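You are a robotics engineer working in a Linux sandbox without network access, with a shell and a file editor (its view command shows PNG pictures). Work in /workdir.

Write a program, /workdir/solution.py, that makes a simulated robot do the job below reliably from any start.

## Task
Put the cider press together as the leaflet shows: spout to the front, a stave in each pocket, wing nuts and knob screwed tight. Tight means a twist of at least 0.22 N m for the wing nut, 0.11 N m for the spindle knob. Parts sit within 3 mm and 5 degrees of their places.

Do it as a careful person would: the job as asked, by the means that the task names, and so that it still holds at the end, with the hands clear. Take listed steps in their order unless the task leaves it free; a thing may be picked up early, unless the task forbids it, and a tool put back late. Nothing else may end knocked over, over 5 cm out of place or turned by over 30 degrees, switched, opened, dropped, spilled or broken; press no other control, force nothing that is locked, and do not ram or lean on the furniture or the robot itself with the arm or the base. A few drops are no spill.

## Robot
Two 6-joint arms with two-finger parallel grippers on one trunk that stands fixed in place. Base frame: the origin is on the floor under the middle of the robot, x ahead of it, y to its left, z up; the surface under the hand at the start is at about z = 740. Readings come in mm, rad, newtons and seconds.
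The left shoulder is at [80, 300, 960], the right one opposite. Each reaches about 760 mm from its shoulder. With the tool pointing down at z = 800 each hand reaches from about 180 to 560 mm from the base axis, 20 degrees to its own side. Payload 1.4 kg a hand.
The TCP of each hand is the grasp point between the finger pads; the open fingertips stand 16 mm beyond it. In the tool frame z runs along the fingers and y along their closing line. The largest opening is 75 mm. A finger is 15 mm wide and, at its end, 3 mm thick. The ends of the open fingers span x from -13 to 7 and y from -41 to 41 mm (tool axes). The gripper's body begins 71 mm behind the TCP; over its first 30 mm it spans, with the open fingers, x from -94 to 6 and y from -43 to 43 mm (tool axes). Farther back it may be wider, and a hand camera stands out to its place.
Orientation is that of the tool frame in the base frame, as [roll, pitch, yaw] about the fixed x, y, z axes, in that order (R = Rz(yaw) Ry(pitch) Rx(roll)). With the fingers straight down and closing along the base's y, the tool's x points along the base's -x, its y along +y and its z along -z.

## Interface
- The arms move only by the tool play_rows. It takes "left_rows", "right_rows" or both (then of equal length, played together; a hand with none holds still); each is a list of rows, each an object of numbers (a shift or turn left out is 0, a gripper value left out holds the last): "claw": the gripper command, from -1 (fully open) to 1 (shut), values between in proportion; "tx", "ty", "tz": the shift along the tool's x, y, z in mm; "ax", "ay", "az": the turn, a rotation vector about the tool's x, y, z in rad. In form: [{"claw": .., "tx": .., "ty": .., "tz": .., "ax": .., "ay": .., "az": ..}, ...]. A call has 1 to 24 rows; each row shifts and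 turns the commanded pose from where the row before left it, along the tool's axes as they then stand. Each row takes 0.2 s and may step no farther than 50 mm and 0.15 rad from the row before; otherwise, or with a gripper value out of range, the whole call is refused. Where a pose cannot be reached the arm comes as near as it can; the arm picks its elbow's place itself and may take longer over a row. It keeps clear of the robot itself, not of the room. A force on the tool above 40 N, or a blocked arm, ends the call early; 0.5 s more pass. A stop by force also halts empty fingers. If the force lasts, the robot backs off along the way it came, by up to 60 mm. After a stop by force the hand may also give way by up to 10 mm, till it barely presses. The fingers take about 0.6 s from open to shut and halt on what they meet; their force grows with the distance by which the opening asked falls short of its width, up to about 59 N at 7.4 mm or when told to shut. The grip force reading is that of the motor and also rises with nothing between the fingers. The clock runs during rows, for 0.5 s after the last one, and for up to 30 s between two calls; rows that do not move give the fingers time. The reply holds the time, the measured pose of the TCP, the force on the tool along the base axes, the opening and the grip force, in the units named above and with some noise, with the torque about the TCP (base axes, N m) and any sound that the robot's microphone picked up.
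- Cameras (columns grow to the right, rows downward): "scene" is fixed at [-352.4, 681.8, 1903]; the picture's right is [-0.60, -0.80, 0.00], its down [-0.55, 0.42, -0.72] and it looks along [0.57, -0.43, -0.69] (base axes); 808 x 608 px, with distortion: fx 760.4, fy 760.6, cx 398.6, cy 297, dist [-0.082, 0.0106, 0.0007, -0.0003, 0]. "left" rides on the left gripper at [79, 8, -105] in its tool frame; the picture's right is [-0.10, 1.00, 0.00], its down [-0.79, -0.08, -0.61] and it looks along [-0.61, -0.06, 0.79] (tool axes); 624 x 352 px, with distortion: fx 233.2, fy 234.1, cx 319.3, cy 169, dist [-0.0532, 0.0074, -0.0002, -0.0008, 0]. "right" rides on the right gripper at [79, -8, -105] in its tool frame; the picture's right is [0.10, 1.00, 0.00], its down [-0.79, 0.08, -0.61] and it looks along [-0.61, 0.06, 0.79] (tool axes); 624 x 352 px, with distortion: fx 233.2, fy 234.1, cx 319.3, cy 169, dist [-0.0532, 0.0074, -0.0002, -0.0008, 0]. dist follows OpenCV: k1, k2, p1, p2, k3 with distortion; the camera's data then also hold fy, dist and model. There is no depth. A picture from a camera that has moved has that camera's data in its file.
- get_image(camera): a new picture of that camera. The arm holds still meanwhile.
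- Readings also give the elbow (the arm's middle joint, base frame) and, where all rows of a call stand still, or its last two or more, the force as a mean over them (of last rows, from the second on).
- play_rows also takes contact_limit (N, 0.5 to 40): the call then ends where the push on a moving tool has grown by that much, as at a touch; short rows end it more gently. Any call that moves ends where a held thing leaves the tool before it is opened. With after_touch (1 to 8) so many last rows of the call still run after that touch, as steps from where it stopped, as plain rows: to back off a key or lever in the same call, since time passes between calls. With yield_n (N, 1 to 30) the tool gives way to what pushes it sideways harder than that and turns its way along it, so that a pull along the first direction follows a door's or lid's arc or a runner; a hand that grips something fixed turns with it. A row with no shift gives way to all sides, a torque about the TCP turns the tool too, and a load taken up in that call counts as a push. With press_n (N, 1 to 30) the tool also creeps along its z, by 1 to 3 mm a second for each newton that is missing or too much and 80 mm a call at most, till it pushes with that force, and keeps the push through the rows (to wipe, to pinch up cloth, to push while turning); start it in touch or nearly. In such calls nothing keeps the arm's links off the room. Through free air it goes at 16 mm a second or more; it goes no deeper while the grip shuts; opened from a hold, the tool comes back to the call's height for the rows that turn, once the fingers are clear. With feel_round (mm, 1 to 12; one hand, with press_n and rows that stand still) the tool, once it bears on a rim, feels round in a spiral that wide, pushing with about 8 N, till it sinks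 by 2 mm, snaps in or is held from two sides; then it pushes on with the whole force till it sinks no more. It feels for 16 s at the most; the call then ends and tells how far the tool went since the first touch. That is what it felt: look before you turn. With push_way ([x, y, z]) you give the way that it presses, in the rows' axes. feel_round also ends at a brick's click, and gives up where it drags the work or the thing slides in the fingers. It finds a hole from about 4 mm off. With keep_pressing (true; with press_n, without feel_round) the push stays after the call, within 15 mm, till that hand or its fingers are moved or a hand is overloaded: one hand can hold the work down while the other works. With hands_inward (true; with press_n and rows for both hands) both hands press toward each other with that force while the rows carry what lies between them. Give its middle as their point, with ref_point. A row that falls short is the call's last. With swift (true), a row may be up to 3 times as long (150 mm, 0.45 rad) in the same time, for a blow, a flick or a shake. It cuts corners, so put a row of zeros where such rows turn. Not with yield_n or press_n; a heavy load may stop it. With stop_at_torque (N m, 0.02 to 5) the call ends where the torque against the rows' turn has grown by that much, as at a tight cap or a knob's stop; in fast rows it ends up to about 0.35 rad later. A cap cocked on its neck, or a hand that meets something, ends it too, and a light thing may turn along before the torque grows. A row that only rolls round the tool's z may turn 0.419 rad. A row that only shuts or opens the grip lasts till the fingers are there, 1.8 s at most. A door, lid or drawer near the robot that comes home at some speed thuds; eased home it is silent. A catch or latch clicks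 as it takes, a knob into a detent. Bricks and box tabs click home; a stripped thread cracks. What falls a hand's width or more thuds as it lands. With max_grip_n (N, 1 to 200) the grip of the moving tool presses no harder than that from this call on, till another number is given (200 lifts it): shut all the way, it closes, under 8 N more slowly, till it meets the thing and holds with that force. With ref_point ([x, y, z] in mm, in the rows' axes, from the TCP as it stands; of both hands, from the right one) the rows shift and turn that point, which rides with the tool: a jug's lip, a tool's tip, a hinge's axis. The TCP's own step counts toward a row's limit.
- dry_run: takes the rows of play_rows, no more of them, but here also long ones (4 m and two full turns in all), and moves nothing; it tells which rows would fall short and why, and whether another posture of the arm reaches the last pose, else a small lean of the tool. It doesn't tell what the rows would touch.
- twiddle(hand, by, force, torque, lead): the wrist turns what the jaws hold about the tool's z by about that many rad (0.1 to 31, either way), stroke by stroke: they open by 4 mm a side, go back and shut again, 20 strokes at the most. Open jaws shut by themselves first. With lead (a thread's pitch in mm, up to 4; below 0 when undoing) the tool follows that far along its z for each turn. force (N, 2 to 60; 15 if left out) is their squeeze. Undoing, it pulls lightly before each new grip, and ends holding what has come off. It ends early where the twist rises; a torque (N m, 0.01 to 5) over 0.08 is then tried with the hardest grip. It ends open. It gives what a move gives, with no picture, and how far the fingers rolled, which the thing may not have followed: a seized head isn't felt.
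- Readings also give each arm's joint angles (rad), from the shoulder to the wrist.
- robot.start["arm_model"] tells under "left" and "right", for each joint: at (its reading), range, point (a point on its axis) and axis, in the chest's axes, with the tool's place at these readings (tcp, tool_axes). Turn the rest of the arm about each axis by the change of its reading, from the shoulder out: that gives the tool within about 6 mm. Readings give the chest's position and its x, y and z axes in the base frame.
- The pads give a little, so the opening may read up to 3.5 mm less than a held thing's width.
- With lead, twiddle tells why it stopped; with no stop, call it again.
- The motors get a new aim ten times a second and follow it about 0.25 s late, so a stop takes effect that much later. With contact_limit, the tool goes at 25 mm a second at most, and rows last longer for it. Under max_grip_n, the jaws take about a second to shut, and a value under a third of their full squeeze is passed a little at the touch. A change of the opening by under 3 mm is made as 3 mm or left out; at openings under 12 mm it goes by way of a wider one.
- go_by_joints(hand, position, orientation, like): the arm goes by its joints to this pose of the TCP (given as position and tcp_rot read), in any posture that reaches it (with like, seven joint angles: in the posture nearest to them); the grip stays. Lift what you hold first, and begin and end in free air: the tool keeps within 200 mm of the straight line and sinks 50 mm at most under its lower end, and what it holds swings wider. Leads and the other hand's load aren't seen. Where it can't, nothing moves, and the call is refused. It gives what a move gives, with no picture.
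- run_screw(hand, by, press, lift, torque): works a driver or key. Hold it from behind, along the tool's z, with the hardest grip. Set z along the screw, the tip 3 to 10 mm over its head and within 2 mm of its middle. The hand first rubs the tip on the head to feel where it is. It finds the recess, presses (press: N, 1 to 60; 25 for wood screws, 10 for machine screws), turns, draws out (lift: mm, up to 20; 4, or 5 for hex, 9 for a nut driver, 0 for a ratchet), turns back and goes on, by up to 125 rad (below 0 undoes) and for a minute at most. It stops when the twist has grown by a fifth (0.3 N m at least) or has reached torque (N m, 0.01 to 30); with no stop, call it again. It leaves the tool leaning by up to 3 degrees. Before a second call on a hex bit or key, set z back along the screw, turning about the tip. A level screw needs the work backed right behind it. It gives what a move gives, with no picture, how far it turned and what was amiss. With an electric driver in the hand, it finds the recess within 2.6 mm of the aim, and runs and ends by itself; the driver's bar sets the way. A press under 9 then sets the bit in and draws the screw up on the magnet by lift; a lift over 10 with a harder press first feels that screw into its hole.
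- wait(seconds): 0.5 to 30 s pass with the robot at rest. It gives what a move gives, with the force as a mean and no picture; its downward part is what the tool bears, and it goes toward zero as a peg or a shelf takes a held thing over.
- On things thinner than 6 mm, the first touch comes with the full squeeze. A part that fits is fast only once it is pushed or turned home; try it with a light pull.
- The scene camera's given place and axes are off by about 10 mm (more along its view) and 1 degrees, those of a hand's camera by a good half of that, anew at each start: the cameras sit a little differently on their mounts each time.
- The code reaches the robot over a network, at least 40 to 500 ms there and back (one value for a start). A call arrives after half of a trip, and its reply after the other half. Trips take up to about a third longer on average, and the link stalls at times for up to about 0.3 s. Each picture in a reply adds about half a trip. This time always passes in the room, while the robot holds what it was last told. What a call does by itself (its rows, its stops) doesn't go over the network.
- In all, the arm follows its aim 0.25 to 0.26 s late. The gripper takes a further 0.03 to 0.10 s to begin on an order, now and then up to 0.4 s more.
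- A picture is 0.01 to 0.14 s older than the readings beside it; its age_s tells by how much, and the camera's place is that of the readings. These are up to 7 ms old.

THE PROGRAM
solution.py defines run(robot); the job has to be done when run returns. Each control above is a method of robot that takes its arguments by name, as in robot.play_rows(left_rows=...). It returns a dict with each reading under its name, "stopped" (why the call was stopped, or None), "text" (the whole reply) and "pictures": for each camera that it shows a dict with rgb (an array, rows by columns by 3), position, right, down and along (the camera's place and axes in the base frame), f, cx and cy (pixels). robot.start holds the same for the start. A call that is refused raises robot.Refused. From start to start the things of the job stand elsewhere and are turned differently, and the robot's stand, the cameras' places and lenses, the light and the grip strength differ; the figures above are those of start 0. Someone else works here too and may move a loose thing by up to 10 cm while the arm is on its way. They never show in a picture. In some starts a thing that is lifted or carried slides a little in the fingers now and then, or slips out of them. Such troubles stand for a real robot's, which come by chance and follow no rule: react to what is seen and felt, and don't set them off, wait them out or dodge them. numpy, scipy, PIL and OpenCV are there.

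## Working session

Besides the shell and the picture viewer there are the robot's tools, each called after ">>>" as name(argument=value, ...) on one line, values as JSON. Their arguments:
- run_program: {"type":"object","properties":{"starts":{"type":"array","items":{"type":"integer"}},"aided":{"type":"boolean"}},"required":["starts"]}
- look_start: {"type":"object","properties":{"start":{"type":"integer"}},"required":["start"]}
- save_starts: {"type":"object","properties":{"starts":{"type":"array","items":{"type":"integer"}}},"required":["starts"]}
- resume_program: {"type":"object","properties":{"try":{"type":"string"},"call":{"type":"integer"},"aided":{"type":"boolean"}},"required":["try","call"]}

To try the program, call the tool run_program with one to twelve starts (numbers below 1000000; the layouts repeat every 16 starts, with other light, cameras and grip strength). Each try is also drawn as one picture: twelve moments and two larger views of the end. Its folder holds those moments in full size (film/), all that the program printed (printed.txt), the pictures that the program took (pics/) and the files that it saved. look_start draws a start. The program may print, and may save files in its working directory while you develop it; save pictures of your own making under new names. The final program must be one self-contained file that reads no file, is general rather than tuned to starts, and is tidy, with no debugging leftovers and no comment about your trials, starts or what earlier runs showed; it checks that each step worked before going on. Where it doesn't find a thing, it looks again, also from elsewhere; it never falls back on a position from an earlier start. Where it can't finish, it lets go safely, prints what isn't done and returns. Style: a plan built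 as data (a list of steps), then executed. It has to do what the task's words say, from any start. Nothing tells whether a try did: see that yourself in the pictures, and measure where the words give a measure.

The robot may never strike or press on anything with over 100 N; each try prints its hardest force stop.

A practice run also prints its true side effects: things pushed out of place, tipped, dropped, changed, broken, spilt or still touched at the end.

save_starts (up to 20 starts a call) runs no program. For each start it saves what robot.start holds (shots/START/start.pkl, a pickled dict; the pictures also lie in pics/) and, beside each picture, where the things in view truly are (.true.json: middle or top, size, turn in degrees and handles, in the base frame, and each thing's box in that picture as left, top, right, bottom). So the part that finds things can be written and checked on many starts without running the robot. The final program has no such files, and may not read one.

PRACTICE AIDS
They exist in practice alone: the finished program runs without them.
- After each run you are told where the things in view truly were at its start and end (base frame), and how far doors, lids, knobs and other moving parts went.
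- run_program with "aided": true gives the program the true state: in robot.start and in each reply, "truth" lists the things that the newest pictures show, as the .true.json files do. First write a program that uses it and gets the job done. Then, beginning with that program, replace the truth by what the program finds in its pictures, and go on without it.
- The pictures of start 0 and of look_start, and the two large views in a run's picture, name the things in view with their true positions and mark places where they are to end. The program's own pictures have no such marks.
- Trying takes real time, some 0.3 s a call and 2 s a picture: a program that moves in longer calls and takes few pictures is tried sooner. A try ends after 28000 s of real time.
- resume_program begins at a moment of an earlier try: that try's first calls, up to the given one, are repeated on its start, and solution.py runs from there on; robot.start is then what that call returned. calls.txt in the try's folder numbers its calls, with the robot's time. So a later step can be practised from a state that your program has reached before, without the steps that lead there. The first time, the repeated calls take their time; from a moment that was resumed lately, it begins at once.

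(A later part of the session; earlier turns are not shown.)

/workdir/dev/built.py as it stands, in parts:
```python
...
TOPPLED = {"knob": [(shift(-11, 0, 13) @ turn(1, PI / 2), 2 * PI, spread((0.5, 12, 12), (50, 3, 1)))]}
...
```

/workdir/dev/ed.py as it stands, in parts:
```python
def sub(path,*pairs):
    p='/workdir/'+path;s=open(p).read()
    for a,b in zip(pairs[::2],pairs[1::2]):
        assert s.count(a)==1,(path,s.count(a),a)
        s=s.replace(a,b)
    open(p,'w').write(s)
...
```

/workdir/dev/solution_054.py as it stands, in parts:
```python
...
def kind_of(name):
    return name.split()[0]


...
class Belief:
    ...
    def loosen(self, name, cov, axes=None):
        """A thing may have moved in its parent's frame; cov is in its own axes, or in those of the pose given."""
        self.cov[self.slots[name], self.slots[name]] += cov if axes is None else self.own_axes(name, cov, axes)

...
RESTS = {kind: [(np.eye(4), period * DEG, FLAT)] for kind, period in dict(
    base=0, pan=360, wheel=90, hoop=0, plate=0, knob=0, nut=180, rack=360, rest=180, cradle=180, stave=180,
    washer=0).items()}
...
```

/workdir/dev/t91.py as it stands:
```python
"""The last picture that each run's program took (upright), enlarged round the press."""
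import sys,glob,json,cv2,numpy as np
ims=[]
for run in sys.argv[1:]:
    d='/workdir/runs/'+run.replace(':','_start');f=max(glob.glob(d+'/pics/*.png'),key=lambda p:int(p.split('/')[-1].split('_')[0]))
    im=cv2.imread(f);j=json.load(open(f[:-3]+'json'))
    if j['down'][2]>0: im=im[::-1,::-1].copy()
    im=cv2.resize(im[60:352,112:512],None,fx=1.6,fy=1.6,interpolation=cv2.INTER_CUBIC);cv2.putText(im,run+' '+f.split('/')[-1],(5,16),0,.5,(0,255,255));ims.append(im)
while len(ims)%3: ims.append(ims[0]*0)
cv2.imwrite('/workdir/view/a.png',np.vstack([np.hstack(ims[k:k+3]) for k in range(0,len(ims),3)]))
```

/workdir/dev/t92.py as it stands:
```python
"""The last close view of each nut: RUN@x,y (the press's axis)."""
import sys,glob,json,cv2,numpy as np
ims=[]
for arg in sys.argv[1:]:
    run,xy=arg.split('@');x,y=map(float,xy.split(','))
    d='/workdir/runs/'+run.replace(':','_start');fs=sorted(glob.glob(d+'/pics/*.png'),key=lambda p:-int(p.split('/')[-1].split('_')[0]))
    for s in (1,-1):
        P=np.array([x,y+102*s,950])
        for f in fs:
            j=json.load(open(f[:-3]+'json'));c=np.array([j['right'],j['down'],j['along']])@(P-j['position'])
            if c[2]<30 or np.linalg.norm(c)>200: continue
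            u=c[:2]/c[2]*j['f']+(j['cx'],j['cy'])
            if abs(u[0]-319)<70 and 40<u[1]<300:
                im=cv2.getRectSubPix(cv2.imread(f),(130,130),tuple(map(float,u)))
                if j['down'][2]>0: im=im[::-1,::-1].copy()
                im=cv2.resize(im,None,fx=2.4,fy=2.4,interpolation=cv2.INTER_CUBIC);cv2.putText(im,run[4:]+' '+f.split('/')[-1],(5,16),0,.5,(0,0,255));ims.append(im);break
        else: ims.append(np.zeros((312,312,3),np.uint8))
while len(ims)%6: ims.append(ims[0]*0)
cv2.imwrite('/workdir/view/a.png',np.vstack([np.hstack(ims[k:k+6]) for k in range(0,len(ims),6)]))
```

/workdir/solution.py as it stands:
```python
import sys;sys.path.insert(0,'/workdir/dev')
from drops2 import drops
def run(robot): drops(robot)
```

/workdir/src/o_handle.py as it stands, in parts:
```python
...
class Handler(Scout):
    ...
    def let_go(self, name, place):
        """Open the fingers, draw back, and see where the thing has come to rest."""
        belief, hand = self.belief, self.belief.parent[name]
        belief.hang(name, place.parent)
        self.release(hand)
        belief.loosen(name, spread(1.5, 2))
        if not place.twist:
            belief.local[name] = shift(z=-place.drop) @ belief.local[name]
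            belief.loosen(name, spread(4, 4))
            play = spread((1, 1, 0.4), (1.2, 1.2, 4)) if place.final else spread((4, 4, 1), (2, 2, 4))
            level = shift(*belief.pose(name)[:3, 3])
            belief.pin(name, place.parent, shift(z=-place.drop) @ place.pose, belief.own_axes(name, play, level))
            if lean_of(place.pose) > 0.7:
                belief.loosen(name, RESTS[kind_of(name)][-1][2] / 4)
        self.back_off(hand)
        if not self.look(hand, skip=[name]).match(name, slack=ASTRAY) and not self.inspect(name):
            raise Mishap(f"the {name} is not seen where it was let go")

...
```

```bash
cd /workdir/dev && python - <<'EOF'
from ed import *
sub('src/o_handle.py','belief.loosen(name, RESTS[kind_of(name)][-1][2] / 4)','belief.loosen(name, (RESTS | TOPPLED)[kind_of(name)][-1][2] / 4)')
EOF
cd /workdir && python dev/build.py && python dev/build.py solution.py && cp solution.py dev/solution_059.py && cp -r src dev/src_v7 && python -c "
import runpy;m=runpy.run_path('solution.py');print('run' in m)" && awk 'length>120' solution.py; diff dev/solution_054.py solution.py; md5sum solution.py; df -h /workdir | tail -1; free -m | head -2
```

```text
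True
1005,1006c1005,1006
<     def clashes(self, name, pose):
<         """Whether a thing at a pose would lie deep in another, where one of its kind is, or off its hand's pads."""
---
>     def clashes(self, name, pose, holder=None):
>         """Whether a thing at a pose would lie deep in any but its holder, where its like is, or off its hand's pads."""
1014c1014
<                    for other in self.things() if other != name)
---
>                    for other in self.things() if other not in (name, holder))
1060a1061,1062
> # How else a thing may lie once it has fallen; it takes near views to tell that from its usual way.
> TOPPLED = {"knob": [(shift(-11, 0, 13) @ turn(1, PI / 2), 2 * PI, spread((0.5, 12, 12), (50, 3, 1)))]}
1265c1267
<     def guesses(self, kind, shape, evidence, area, floor):
---
>     def guesses(self, kind, rests, shape, evidence, area, floor):
1268c1270
<         for rest, period, doubt in RESTS[kind]:
---
>         for rest, period, doubt in rests:
1283c1285
<     def __init__(self, belief, name):
---
>     def __init__(self, belief, name, more_rests=()):
1284a1287
>         self.rests = [*RESTS[self.kind], *more_rests]
1299c1302
<             for pose, doubt in view.guesses(self.kind, self.shape, views[0][1], area, TABLE + height):
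---
>             for pose, doubt in view.guesses(self.kind, self.rests, self.shape, views[0][1], area, TABLE + height):
1309,1310c1312,1313
<         shape = shape_of(self.name)
<         return shape.distances(apply(inv(other) @ pose, shape.cloud())).max() < 5
---
>         shape, step = shape_of(self.name), inv(other) @ pose
>         return lean_of(step) < 0.5 and shape.distances(apply(step, shape.cloud())).max() < 5
1339c1342
<         return next((guess for guess in guesses if not self.belief.clashes(self.name, guess.pose)), None)
---
>         return next((guess for guess in guesses if not self.belief.clashes(self.name, guess.pose, guess.parent)), None)
1459c1462,1463
<         "knob": lambda: pinches((0, 0, 12), ALL_ROUND, 26, 12, 0, (0, 70))}[kind]()
---
>         "knob": lambda: [*pinches((0, 0, 12), ALL_ROUND, 26, 12, 0, (0, 70)),
>                          *pinches((0, 0, 7), ALL_ROUND, 26, 12, 4, (80, 150), firm=False)]}[kind]()
1536c1540
<          "stave": shift(-50, 0, 5) @ turn(1, PI / 2)}
---
>          "stave": shift(-50, 0, 5) @ turn(1, PI / 2), "knob": shift(-11, 0, 13) @ turn(1, PI / 2)}
2185,2192c2189,2202
<     def search_views(self, near):
<         """Ever more views of the table, beginning with those of a spot above it and of the table below that."""
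<         ring = np.array([(math.cos(a), math.sin(a), 0) for a in degrees(0, 330, 30)])
<         unknown = [(boxes("table", ((-90, 90), (-90, 90), (0, 100))), shift(*near[:2], TABLE))]
<         for points in (near + 30 * ring + 10 * UP, np.r_[near[:2], TABLE + 30] + 100 * ring):
<             for hand in self.free_hands(near):
<                 if self.take_post(hand, points, keep_off=unknown):
<                     yield self.look(hand)
---
>     def search_views(self, near, radius):
>         """Ever more views, beginning with those of a spot and of the table round it, for a thing of some radius.
> 
>         What may lie on the table is looked at steeply, since a level view leaves its distance open.
>         """
>         ring, span = np.array([(math.cos(a), math.sin(a), 0) for a in degrees(0, 330, 30)]), max(radius + 30, 90)
>         unknown = [(boxes("table", ((-span, span), (-span, span), (0, 100))), shift(*near[:2], TABLE))]
>         for hand in self.free_hands(near):
>             if self.take_post(hand, near + (span - 60) * ring + 10 * UP, keep_off=unknown, steep=near[2] < TABLE + 70):
>                 yield self.look(hand)
>         for hand in self.free_hands(near):
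>             sight = near - self.belief.pose(hand + " camera")[:3, 3]
>             if self.take_post(hand, np.r_[near[:2], TABLE + 30] + (span + 10) * ring, sight, unknown, False, True):
>                 yield self.look(hand)
2210,2211c2220,2221
<     def find(self, name):
<         """Search for a thing that is not where it was believed to be, or that was never seen."""
---
>     def find(self, name, least=2):
>         """Search, in so many views or more, for a thing that is not where it was believed to be or was never seen."""
2217c2227
<         search = Search(belief, name)
---
>         search = Search(belief, name, TOPPLED.get(kind_of(name), ()))
2220c2230
<         for view in self.search_views(near):
---
>         for view in self.search_views(near, shape_of(name).radius):
2225c2235
<             if len(search.views) > 1 and search.settle() and self.inspect(name):
---
>             if len(search.views) >= least and search.settle() and self.inspect(name):
2264c2274
<         self.grips = {}
---
>         self.grips, self.misses = {}, collections.Counter()
2282a2293
>             self.misses[name] += 1
2283a2295
>         self.misses[name] = 0
2491c2503
<                 belief.loosen(name, RESTS[kind_of(name)][-1][2] / 4)
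---
>                 belief.loosen(name, (RESTS | TOPPLED)[kind_of(name)][-1][2] / 4)
2796a2809
>                 self.misses[name] += 1
2846c2859,2862
<         """After a mishap: get clear, and see where the thing at work is now."""
---
>         """After a mishap: get clear, and see where the thing at work is now.
> 
>         One that the hand has twice running failed to get at is sought anew, even if it seems from afar to be there.
>         """
2853c2869,2872
<         if belief.is_lost(name) or not self.inspect(name):
---
>         if self.misses[name] > 1:
>             self.misses[name] = 0
>             self.find(name, 5)
>         elif belief.is_lost(name) or not self.inspect(name):
79a7a1448db226d570d91fef1186005e  solution.py
/dev/vda        252G   16G   66G  20% /
               total        used        free      shared  buff/cache   available
Mem:            3984         430        3442          13         385        3554
```

```bash
cd /workdir; md5sum solution.py dev/solution_054.py dev/solution_059.py; ls; free -m
```

```text
79a7a1448db226d570d91fef1186005e  solution.py
10696488ad8c6471a8f36ec3d2baf35c  dev/solution_054.py
79a7a1448db226d570d91fef1186005e  dev/solution_059.py
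dev
pics
runs
shots
solution.py
src
start0
view
               total        used        free      shared  buff/cache   available
Mem:            3984         401        3471          13         385        3583
Swap:              0           0           0
```

>>> run_program(starts=[174,175,176,177,178,179,180])

```text
start 174: the program ran to its end; ended at 2567 s after 1353 calls; force stops 1, the hardest at 40 N; side effects: none; picture: runs/059_start174/film.png
truly, at the start (base frame, mm): juice pan middle [363.0, -155.0, 752.0], turned -86.0 degrees; oak stave middle [302.0, 498.0, 796.0], turned -82.0 degrees; oak stave middle [307.0, 464.0, 796.0], turned -82.0 degrees; oak stave middle [311.0, 431.0, 796.0], turned -82.0 degrees; oak stave middle [316.0, 397.0, 796.0], turned -82.0 degrees; oak stave middle [321.0, 363.0, 796.0], turned -82.0 degrees; oak stave middle [370.0, 490.0, 796.0], turned -82.0 degrees; oak stave middle [374.0, 457.0, 796.0], turned -82.0 degrees; oak stave middle [384.0, 389.0, 796.0], turned -82.0 degrees; basket hoop middle [586.0, 355.0, 750.0], turned -82.0 degrees; pressing plate middle [616.0, 531.0, 790.0], turned 24.0 degrees; press yoke middle [579.0, 130.0, 797.0], turned 22.0 degrees; post washer middle [310.0, 182.0, 755.0], turned -81.0 degrees; post washer middle [318.0, 131.0, 755.0], turned -81.0 degrees; hand wheel middle [551.0, -82.0, 746.0], turned -91.0 degrees; wing nut middle [332.0, 271.0, 751.0], turned -81.0 degrees
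truly, at the end (base frame, mm): juice pan middle [433.0, 150.0, 778.0], turned -89.0 degrees; oak stave middle [488.0, 114.0, 820.0], turned -40.0 degrees; oak stave middle [454.0, 205.0, 820.0], turned 81.0 degrees; oak stave middle [487.0, 186.0, 820.0], turned -139.0 degrees; oak stave middle [501.0, 151.0, 820.0], turned -179.0 degrees; oak stave middle [417.0, 101.0, 820.0], turned -119.0 degrees; oak stave middle [456.0, 94.0, 820.0], turned -80.0 degrees; oak stave middle [416.0, 198.0, 820.0], turned -59.0 degrees; oak stave middle [393.0, 130.0, 820.0], turned -158.0 degrees; oak stave middle [392.0, 168.0, 820.0], turned -18.0 degrees; basket hoop middle [446.0, 149.0, 862.0], turned -115.0 degrees; pressing plate middle [446.0, 150.0, 838.0], turned -38.0 degrees; press yoke middle [445.0, 150.0, 949.0], turned 90.0 degrees; post washer middle [446.0, 252.0, 943.0], turned -98.0 degrees; post washer middle [444.0, 49.0, 943.0], turned -116.0 degrees; hand wheel middle [444.0, 150.0, 984.0], turned -91.0 degrees
633 s: the stave 2 sticks 12 mm above its place
2562 s: the press is put together

start 175: the program ran to its end; ended at 2498 s after 1237 calls; force stops 0; side effects: none; picture: runs/059_start175/film.png
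truly, at the start (base frame, mm): juice pan middle [408.0, -327.0, 752.0], turned 78.0 degrees; oak stave middle [367.0, 328.0, 796.0], turned -90.0 degrees; oak stave middle [367.0, 294.0, 796.0], turned -90.0 degrees; oak stave middle [367.0, 260.0, 796.0], turned -90.0 degrees; oak stave middle [367.0, 226.0, 796.0], turned -90.0 degrees; oak stave middle [367.0, 192.0, 796.0], turned -90.0 degrees; oak stave middle [433.0, 311.0, 796.0], turned -90.0 degrees; oak stave middle [433.0, 277.0, 796.0], turned -90.0 degrees; oak stave middle [433.0, 243.0, 796.0], turned -90.0 degrees; oak stave middle [433.0, 209.0, 796.0], turned -90.0 degrees; basket hoop middle [581.0, 273.0, 750.0], turned -107.0 degrees; pressing plate middle [386.0, 436.0, 790.0], turned -23.0 degrees; press yoke middle [703.0, -125.0, 757.0], turned -150.0 degrees; post washer middle [329.0, 16.0, 755.0], turned -97.0 degrees; post washer middle [323.0, -36.0, 755.0], turned -97.0 degrees; hand wheel middle [646.0, -288.0, 746.0], turned -180.0 degrees
truly, at the end (base frame, mm): juice pan middle [483.0, -1.0, 778.0], turned -89.0 degrees; oak stave middle [538.0, -37.0, 820.0], turned 140.0 degrees; oak stave middle [538.0, 35.0, 820.0], turned -140.0 degrees; oak stave middle [551.0, -1.0, 820.0], turned -180.0 degrees; oak stave middle [505.0, -56.0, 820.0], turned -79.0 degrees; oak stave middle [504.0, 54.0, 820.0], turned -98.0 degrees; oak stave middle [468.0, -50.0, 820.0], turned -120.0 degrees; oak stave middle [442.0, 18.0, 820.0], turned -19.0 degrees; oak stave middle [442.0, -21.0, 820.0], turned -159.0 degrees; oak stave middle [466.0, 47.0, 820.0], turned -59.0 degrees; basket hoop middle [495.0, 1.0, 863.0], turned 178.0 degrees; pressing plate middle [495.0, -1.0, 838.0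], turned -120.0 degrees; press yoke middle [494.0, -1.0, 949.0], turned -90.0 degrees; post washer middle [495.0, -102.0, 943.0], turned 110.0 degrees; post washer middle [495.0, 102.0, 943.0], turned -93.0 degrees; hand wheel middle [495.0, -1.0, 984.0], turned 180.0 degrees
1320 s: the nut 2 has slipped out of the fingers
2283 s: the hand is held back at the knob
2486 s: the press is put together

start 176: the program ran to its end; ended at 2420 s after 1103 calls; force stops 0; side effects: none; picture: runs/059_start176/film.png
truly, at the start (base frame, mm): juice pan middle [364.0, -302.0, 752.0], turned 85.0 degrees; oak stave middle [307.0, 337.0, 796.0], turned -96.0 degrees; oak stave middle [303.0, 303.0, 796.0], turned -96.0 degrees; oak stave middle [300.0, 269.0, 796.0], turned -96.0 degrees; oak stave middle [296.0, 235.0, 796.0], turned -96.0 degrees; oak stave middle [293.0, 201.0, 796.0], turned -96.0 degrees; oak stave middle [371.0, 313.0, 796.0], turned -96.0 degrees; oak stave middle [367.0, 279.0, 796.0], turned -96.0 degrees; oak stave middle [364.0, 245.0, 796.0], turned -96.0 degrees; oak stave middle [360.0, 211.0, 796.0], turned -96.0 degrees; basket hoop middle [613.0, 237.0, 750.0], turned 102.0 degrees; pressing plate middle [519.0, 449.0, 790.0], turned 140.0 degrees; press yoke middle [679.0, 59.0, 792.0], turned -178.0 degrees; post washer middle [309.0, 16.0, 755.0], turned -79.0 degrees; post washer middle [319.0, -35.0, 755.0], turned -79.0 degrees; hand wheel middle [545.0, -217.0, 746.0], turned -88.0 degrees
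truly, at the end (base frame, mm): juice pan middle [432.0, -1.0, 778.0], turned -90.0 degrees; oak stave middle [500.0, -1.0, 820.0], turned -180.0 degrees; oak stave middle [416.0, 48.0, 820.0], turned 120.0 degrees; oak stave middle [487.0, 35.0, 820.0], turned -140.0 degrees; oak stave middle [454.0, 54.0, 820.0], turned -100.0 degrees; oak stave middle [487.0, -37.0, 820.0], turned -40.0 degrees; oak stave middle [454.0, -56.0, 820.0], turned -80.0 degrees; oak stave middle [392.0, -20.0, 820.0], turned -159.0 degrees; oak stave middle [391.0, 18.0, 820.0], turned 160.0 degrees; oak stave middle [417.0, -49.0, 820.0], turned -120.0 degrees; basket hoop middle [445.0, 0.0, 862.0], turned 141.0 degrees; pressing plate middle [444.0, 0.0, 838.0], turned 109.0 degrees; press yoke middle [445.0, 0.0, 949.0], turned 90.0 degrees; post washer middle [446.0, 102.0, 943.0], turned -134.0 degrees; post washer middle [445.0, -102.0, 943.0], turned -38.0 degrees; hand wheel middle [444.0, 0.0, 984.0], turned -90.0 degrees
2414 s: the press is put together

start 177: the program ran to its end; ended at 2073 s after 623 calls; force stops 0; side effects: none; picture: runs/059_start177/film.png
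truly, at the start (base frame, mm): juice pan middle [348.0, -293.0, 752.0], turned -75.0 degrees; oak stave middle [326.0, 320.0, 796.0], turned -106.0 degrees; oak stave middle [316.0, 288.0, 796.0], turned -106.0 degrees; oak stave middle [307.0, 255.0, 796.0], turned -106.0 degrees; oak stave middle [297.0, 222.0, 796.0], turned -106.0 degrees; oak stave middle [288.0, 190.0, 796.0], turned -106.0 degrees; oak stave middle [384.0, 286.0, 796.0], turned -106.0 degrees; oak stave middle [375.0, 253.0, 796.0], turned -106.0 degrees; oak stave middle [365.0, 220.0, 796.0], turned -106.0 degrees; oak stave middle [356.0, 188.0, 796.0], turned -106.0 degrees; basket hoop middle [581.0, 267.0, 750.0], turned 58.0 degrees; pressing plate middle [449.0, 450.0, 790.0], turned -172.0 degrees; press yoke middle [698.0, -4.0, 757.0], turned -90.0 degrees; post washer middle [283.0, 25.0, 755.0], turned -94.0 degrees; post washer middle [279.0, -27.0, 755.0], turned -94.0 degrees; hand wheel middle [575.0, -254.0, 746.0], turned -71.0 degrees
truly, at the end (base frame, mm): juice pan middle [433.0, -1.0, 778.0], turned -89.0 degrees; oak stave middle [501.0, 0.0, 820.0], turned -180.0 degrees; oak stave middle [488.0, 36.0, 820.0], turned -140.0 degrees; oak stave middle [416.0, 47.0, 820.0], turned 120.0 degrees; oak stave middle [454.0, 54.0, 820.0], turned -100.0 degrees; oak stave middle [488.0, -37.0, 820.0], turned -40.0 degrees; oak stave middle [455.0, -56.0, 820.0], turned -80.0 degrees; oak stave middle [392.0, -21.0, 820.0], turned -159.0 degrees; oak stave middle [392.0, 18.0, 820.0], turned -19.0 degrees; oak stave middle [418.0, -50.0, 820.0], turned -120.0 degrees; basket hoop middle [446.0, -1.0, 862.0], turned 17.0 degrees; pressing plate middle [445.0, 0.0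, 838.0], turned 128.0 degrees; press yoke middle [763.0, 2.0, 757.0], turned -90.0 degrees; post washer middle [283.0, 25.0, 755.0], turned -94.0 degrees; post washer middle [279.0, -27.0, 755.0], turned -94.0 degrees; hand wheel middle [575.0, -254.0, 746.0], turned -71.0 degrees
1075 s: the yoke is not where it was
1135 s: no grip takes the yoke to its place
1317 s: no grip takes the yoke to its place
1351 s: no grip takes the yoke to its place
1550 s: no grip takes the yoke to its place
1582 s: no grip takes the yoke to its place
1776 s: no grip takes the yoke to its place
1808 s: no grip takes the yoke to its place
1997 s: no grip takes the yoke to its place
2031 s: no grip takes the yoke to its place
2031 s: giving up (Mishap('the yoke is not in its place')); not done: yoke, washer, washer, nut, nut, nut, nut, wheel, knob

start 178: the program ran to its end; ended at 2391 s after 1191 calls; force stops 2, the hardest at 40 N; side effects: none; picture: runs/059_start178/film.png
truly, at the start (base frame, mm): juice pan middle [380.0, -336.0, 752.0], turned 90.0 degrees; oak stave middle [357.0, 417.0, 796.0], turned -83.0 degrees; oak stave middle [361.0, 383.0, 796.0], turned -83.0 degrees; oak stave middle [365.0, 350.0, 796.0], turned -83.0 degrees; oak stave middle [369.0, 316.0, 796.0], turned -83.0 degrees; oak stave middle [373.0, 282.0, 796.0], turned -83.0 degrees; oak stave middle [424.0, 408.0, 796.0], turned -83.0 degrees; oak stave middle [429.0, 375.0, 796.0], turned -83.0 degrees; oak stave middle [433.0, 341.0, 796.0], turned -83.0 degrees; oak stave middle [437.0, 307.0, 796.0], turned -83.0 degrees; basket hoop middle [671.0, 331.0, 750.0], turned 19.0 degrees; pressing plate middle [670.0, 528.0, 790.0], turned -148.0 degrees; press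 yoke middle [612.0, 74.0, 801.0], turned 57.0 degrees; post washer middle [358.0, 112.0, 755.0], turned -80.0 degrees; post washer middle [367.0, 61.0, 755.0], turned -80.0 degrees; hand wheel middle [627.0, -199.0, 746.0], turned -62.0 degrees
truly, at the end (base frame, mm): juice pan middle [482.0, 49.0, 778.0], turned -90.0 degrees; oak stave middle [537.0, 85.0, 820.0], turned 40.0 degrees; oak stave middle [537.0, 13.0, 820.0], turned 140.0 degrees; oak stave middle [441.0, 68.0, 820.0], turned 160.0 degrees; oak stave middle [466.0, 97.0, 820.0], turned -60.0 degrees; oak stave middle [466.0, 0.0, 820.0], turned -120.0 degrees; oak stave middle [504.0, 104.0, 820.0], turned -100.0 degrees; oak stave middle [504.0, -6.0, 820.0], turned -80.0 degrees; oak stave middle [550.0, 49.0, 820.0], turned -180.0 degrees; oak stave middle [441.0, 30.0, 820.0], turned -160.0 degrees; basket hoop middle [495.0, 49.0, 862.0], turned 38.0 degrees; pressing plate middle [496.0, 50.0, 838.0], turned 163.0 degrees; press yoke middle [494.0, 50.0, 949.0], turned 90.0 degrees; post washer middle [495.0, 153.0, 943.0], turned -165.0 degrees; post washer middle [495.0, -52.0, 943.0], turned 33.0 degrees; hand wheel middle [494.0, 50.0, 984.0], turned -1.0 degrees
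1114 s: the washer 1 is not where it was
2386 s: the press is put together

start 179: the program ran to its end; ended at 2336 s after 1008 calls; force stops 0; side effects: none; picture: runs/059_start179/film.png
truly, at the start (base frame, mm): juice pan middle [359.0, -318.0, 752.0], turned -98.0 degrees; oak stave middle [363.0, 375.0, 796.0], turned -98.0 degrees; oak stave middle [358.0, 341.0, 796.0], turned -98.0 degrees; oak stave middle [353.0, 308.0, 796.0], turned -98.0 degrees; oak stave middle [348.0, 274.0, 796.0], turned -98.0 degrees; oak stave middle [343.0, 240.0, 796.0], turned -98.0 degrees; oak stave middle [426.0, 348.0, 796.0], turned -98.0 degrees; oak stave middle [421.0, 315.0, 796.0], turned -98.0 degrees; oak stave middle [416.0, 281.0, 796.0], turned -98.0 degrees; oak stave middle [411.0, 248.0, 796.0], turned -98.0 degrees; basket hoop middle [566.0, 237.0, 750.0], turned -2.0 degrees; pressing plate middle [625.0, 397.0, 790.0], turned -100.0 degrees; press yoke middle [692.0, 3.0, 791.0], turned 117.0 degrees; post washer middle [324.0, 47.0, 755.0], turned -100.0 degrees; post washer middle [315.0, -5.0, 755.0], turned -100.0 degrees; hand wheel middle [613.0, -254.0, 746.0], turned -73.0 degrees
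truly, at the end (base frame, mm): juice pan middle [432.0, -1.0, 778.0], turned -90.0 degrees; oak stave middle [416.0, -49.0, 820.0], turned -120.0 degrees; oak stave middle [417.0, 48.0, 820.0], turned -61.0 degrees; oak stave middle [500.0, -1.0, 820.0], turned -180.0 degrees; oak stave middle [487.0, 35.0, 820.0], turned -140.0 degrees; oak stave middle [487.0, -37.0, 820.0], turned -40.0 degrees; oak stave middle [454.0, -56.0, 820.0], turned -80.0 degrees; oak stave middle [454.0, 55.0, 820.0], turned -100.0 degrees; basket hoop middle [445.0, 0.0, 863.0], turned -51.0 degrees; pressing plate middle [445.0, -2.0, 838.0], turned -155.0 degrees; press yoke middle [445.0, 0.0, 949.0], turned 90.0 degrees; post washer middle [445.0, -102.0, 943.0], turned -95.0 degrees; post washer middle [445.0, 102.0, 943.0], turned -30.0 degrees; hand wheel middle [445.0, 1.0, 984.0], turned -90.0 degrees; wing nut middle [445.0, -102.0, 956.0], turned 77.0 degrees; wing nut middle [445.0, 102.0, 956.0], turned 18.0 degrees
2330 s: the press is put together

start 180: the program ran to its end; ended at 2644 s after 1309 calls; force stops 1, the hardest at 40 N; side effects: none; picture: runs/059_start180/film.png
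truly, at the start (base frame, mm): juice pan middle [455.0, -368.0, 752.0], turned -85.0 degrees; oak stave middle [401.0, 319.0, 796.0], turned -97.0 degrees; oak stave middle [397.0, 285.0, 796.0], turned -97.0 degrees; oak stave middle [393.0, 251.0, 796.0], turned -97.0 degrees; oak stave middle [389.0, 218.0, 796.0], turned -97.0 degrees; oak stave middle [385.0, 184.0, 796.0], turned -97.0 degrees; oak stave middle [465.0, 294.0, 796.0], turned -97.0 degrees; oak stave middle [461.0, 260.0, 796.0], turned -97.0 degrees; oak stave middle [457.0, 227.0, 796.0], turned -97.0 degrees; oak stave middle [453.0, 193.0, 796.0], turned -97.0 degrees; basket hoop middle [767.0, 160.0, 750.0], turned -170.0 degrees; pressing plate middle [476.0, 422.0, 790.0], turned 54.0 degrees; press yoke middle [655.0, -43.0, 794.0], turned -23.0 degrees; post washer middle [371.0, -24.0, 755.0], turned -78.0 degrees; post washer middle [382.0, -75.0, 755.0], turned -78.0 degrees; hand wheel middle [660.0, -252.0, 746.0], turned 95.0 degrees
truly, at the end (base frame, mm): juice pan middle [532.0, -50.0, 778.0], turned -90.0 degrees; oak stave middle [517.0, -2.0, 820.0], turned -60.0 degrees; oak stave middle [554.0, 5.0, 820.0], turned -101.0 degrees; oak stave middle [492.0, -31.0, 820.0], turned 160.0 degrees; oak stave middle [600.0, -51.0, 820.0], turned 180.0 degrees; oak stave middle [588.0, -15.0, 820.0], turned -140.0 degrees; oak stave middle [492.0, -69.0, 820.0], turned -161.0 degrees; oak stave middle [516.0, -99.0, 820.0], turned -122.0 degrees; oak stave middle [554.0, -106.0, 820.0], turned -81.0 degrees; oak stave middle [587.0, -87.0, 820.0], turned 140.0 degrees; basket hoop middle [544.0, -50.0, 862.0], turned -146.0 degrees; pressing plate middle [544.0, -50.0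, 838.0], turned -21.0 degrees; press yoke middle [545.0, -51.0, 949.0], turned -90.0 degrees; post washer middle [545.0, -152.0, 943.0], turned 106.0 degrees; post washer middle [545.0, 52.0, 943.0], turned -145.0 degrees; hand wheel middle [545.0, -50.0, 984.0], turned 90.0 degrees
291 s: the hand is held back on its way to the stave 2
2100 s: the hand is held back at the nut 2
2303 s: the knob has shifted in the fingers
2638 s: the press is put together
```

```bash
cd /workdir; md5sum solution.py; ls runs | tail -12; cat runs/059_start177/printed.txt; ls runs/059_start177 runs/059_start177/pics | head -60
```

```text
79a7a1448db226d570d91fef1186005e  solution.py
058_start161
058_start163
058_start165
058_start168
058_start170
059_start174
059_start175
059_start176
059_start177
059_start178
059_start179
059_start180
1075 s: the yoke is not where it was
1135 s: no grip takes the yoke to its place
1317 s: no grip takes the yoke to its place
1351 s: no grip takes the yoke to its place
1550 s: no grip takes the yoke to its place
1582 s: no grip takes the yoke to its place
1776 s: no grip takes the yoke to its place
1808 s: no grip takes the yoke to its place
1997 s: no grip takes the yoke to its place
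2031 s: no grip takes the yoke to its place
2031 s: giving up (Mishap('the yoke is not in its place')); not done: yoke, washer, washer, nut, nut, nut, nut, wheel, knob
runs/059_start177:
calls.txt
film
film.png
pics
printed.txt
solution.py

runs/059_start177/pics:
000_left.json
000_left.png
000_right.json
000_right.png
000_scene.json
000_scene.png
007_scene.json
007_scene.png
010_left.json
010_left.png
014_right.json
014_right.png
016_left.json
016_left.png
020_right.json
020_right.png
022_left.json
022_left.png
025_right.json
025_right.png
026_scene.json
026_scene.png
029_right.json
029_right.png
031_right.json
031_right.png
037_right.json
037_right.png
043_right.json
043_right.png
045_right.json
045_right.png
048_left.json
048_left.png
064_left.json
064_left.png
070_left.json
070_left.png
074_right.json
074_right.png
078_left.json
078_left.png
080_left.json
080_left.png
086_left.json
086_left.png
092_left.json
092_left.png
094_left.json
094_left.png
096_right.json
```

View /workdir/runs/059_start177/film.png

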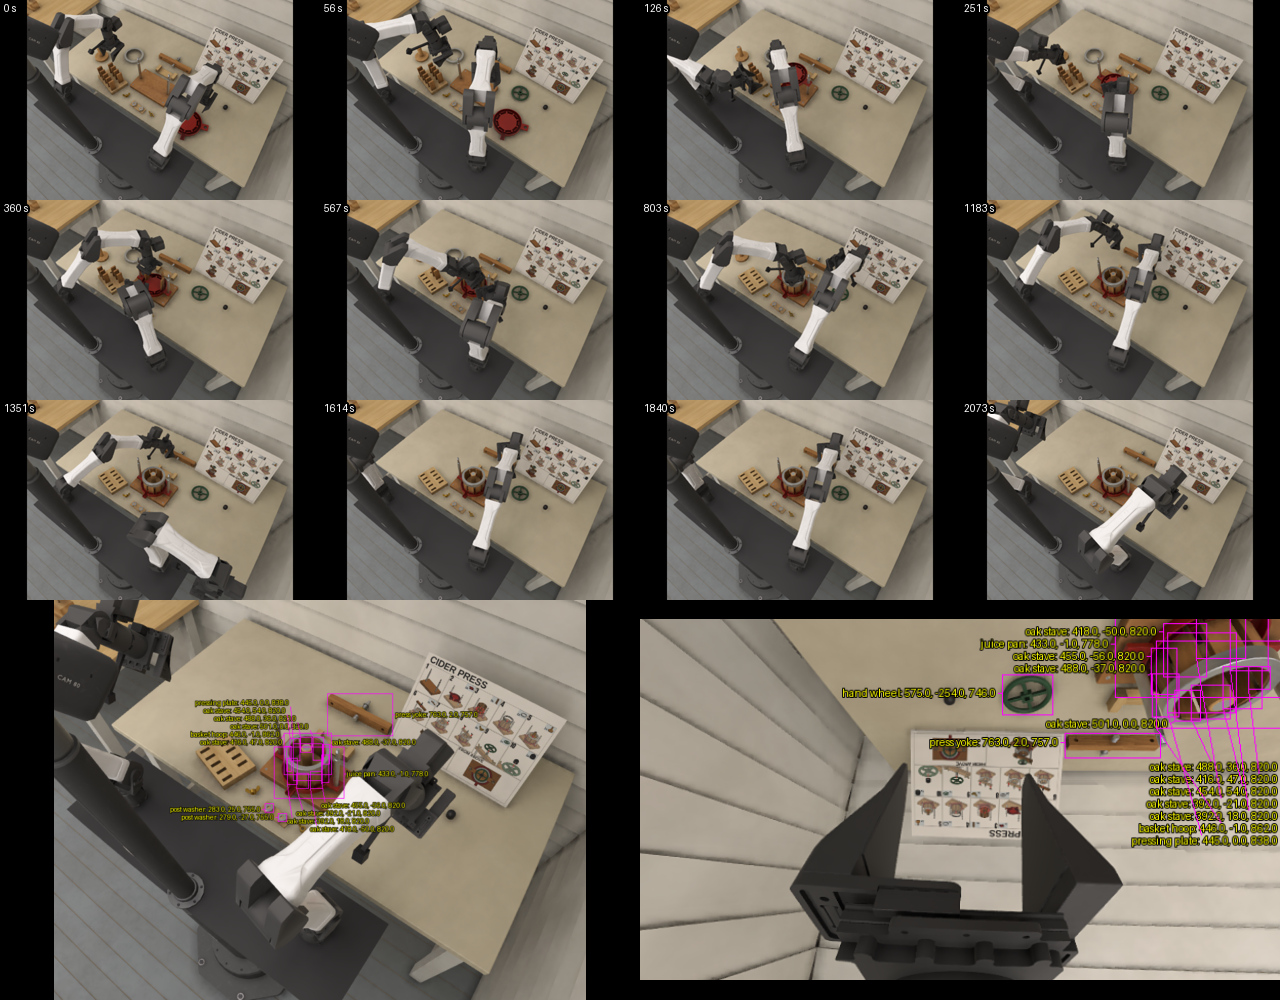

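```bash
cd /workdir; ulimit -v 2500000; export OMP_NUM_THREADS=1; timeout 100 python dev/t91.py 059:174 059:175 059:176 059:178 059:179 059:180 && cp view/a.png view/knobs.png; timeout 100 python dev/t92.py 059:174@445,150 059:175@495,0 059:176@445,0 059:178@495,50 059:179@445,0 059:180@545,-50 && cp view/a.png view/nuts.png; for r in 052 053 054 055 056 059; do for d in runs/${r}_*; do echo "$d $(stat -c %y $d/pics/000_scene.png 2>/dev/null | cut -c12-19) $(stat -c %y $d/printed.txt 2>/dev/null| cut -c12-19)"; done; done; nproc
```

```text
runs/052_start148 00:00:00 15:04:06
runs/052_start149 00:00:00 15:16:39
runs/052_start150 00:00:00 15:09:25
runs/052_start151 00:00:00 15:12:54
runs/052_start152 00:00:00 15:06:48
runs/052_start154 00:00:00 15:00:41
runs/052_start156 00:00:00 14:58:30
runs/053_start146 00:00:00 17:03:44
runs/053_start147 00:00:00 17:05:53
runs/053_start153 00:00:00 17:09:09
runs/053_start155 00:00:00 18:17:18
runs/053_start157 00:00:00 17:09:58
runs/053_start158 00:00:00 17:00:30
runs/053_start172 00:00:00 17:07:54
runs/054_start159 00:00:00 19:50:49
runs/054_start160 00:00:00 19:46:22
runs/054_start161 00:00:00 19:55:18
runs/054_start162 00:00:00 19:40:30
runs/054_start163 00:00:00 19:33:57
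runs/054_start164 00:00:00 19:43:03
runs/054_start165 00:00:00 19:44:50
runs/055_start166 00:00:00 21:29:28
runs/055_start167 00:00:00 21:23:54
runs/055_start168 00:00:00 20:38:04
runs/055_start169 00:00:00 21:38:55
runs/055_start170 00:00:00 21:18:59
runs/055_start171 00:00:00 21:23:24
runs/055_start173 00:00:00 21:44:52
runs/056_*  
runs/059_start174 00:00:00 01:36:15
runs/059_start175 00:00:00 01:29:00
runs/059_start176 00:00:00 01:28:52
runs/059_start177 00:00:00 01:20:12
runs/059_start178 00:00:00 01:26:53
runs/059_start179 00:00:00 01:24:52
runs/059_start180 00:00:00 01:35:07
1
```

```bash
cd /workdir; wc -l src/*.py; grep -n "no grip takes" -r src; grep -n "^def \|^class \|    def " src/*plan*.py src/*grip*.py 2>/dev/null | head -80
```

```text
   215 src/a_geom.py
    38 src/a_hue.py
   141 src/b_mesh.py
    86 src/c_hand.py
   208 src/d_vision.py
    99 src/e_parts.py
   227 src/f_belief.py
    17 src/g_paint.py
   311 src/h_sight.py
   162 src/i_grips.py
   215 src/j_plan.py
   111 src/k_paths.py
   149 src/l_arms.py
    53 src/m_steps.py
   177 src/n_look.py
   279 src/o_handle.py
   109 src/p_screw.py
   282 src/q_job.py
  2879 total
src/q_job.py:179:                raise Mishap(f"no grip takes the {name} to its place")
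src/j_plan.py:21:def lift_for(belief, name):
src/j_plan.py:28:def spare_places(belief, name, shun=None, apart=100):
src/j_plan.py:68:def find_hook(belief, name):
src/j_plan.py:91:class Transfers:
src/j_plan.py:94:    def __init__(self, belief, name, goals, more=(), failed=(), held=None, without=(), lift=None, leeway=0.0):
src/j_plan.py:101:    def stations(self, places, grips):
src/j_plan.py:113:    def leeways(self):
src/j_plan.py:117:    def rough_costs(self, places):
src/j_plan.py:138:    def clearances(self, rows, columns):
src/j_plan.py:156:    def search(self, vias=()):
src/j_plan.py:202:def chain_costs(weights, ends):
src/j_plan.py:211:def as_array(items):
src/i_grips.py:12:def pinches(point, headings, width, spare, cost=0.0, tilts=(-20, 75), back=0.0, poses=(np.eye(4),), square=0.0,
src/i_grips.py:28:def hand_points(opening):
src/i_grips.py:36:def yoke_grips():
src/i_grips.py:52:def wheel_grips():
src/i_grips.py:61:def table_grips(kind, pose):
src/i_grips.py:78:def grips_on(kind):
src/i_grips.py:114:def way_out(tools):
src/i_grips.py:120:class Room:
src/i_grips.py:123:    def __init__(self, belief, hand, without=(), other_arm=True, more=()):
src/i_grips.py:139:    def distances(self, points):
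src/i_grips.py:150:    def clearance(self, tools, opening, held=None):
src/i_grips.py:161:def arm_shapes(frames, opening):
```

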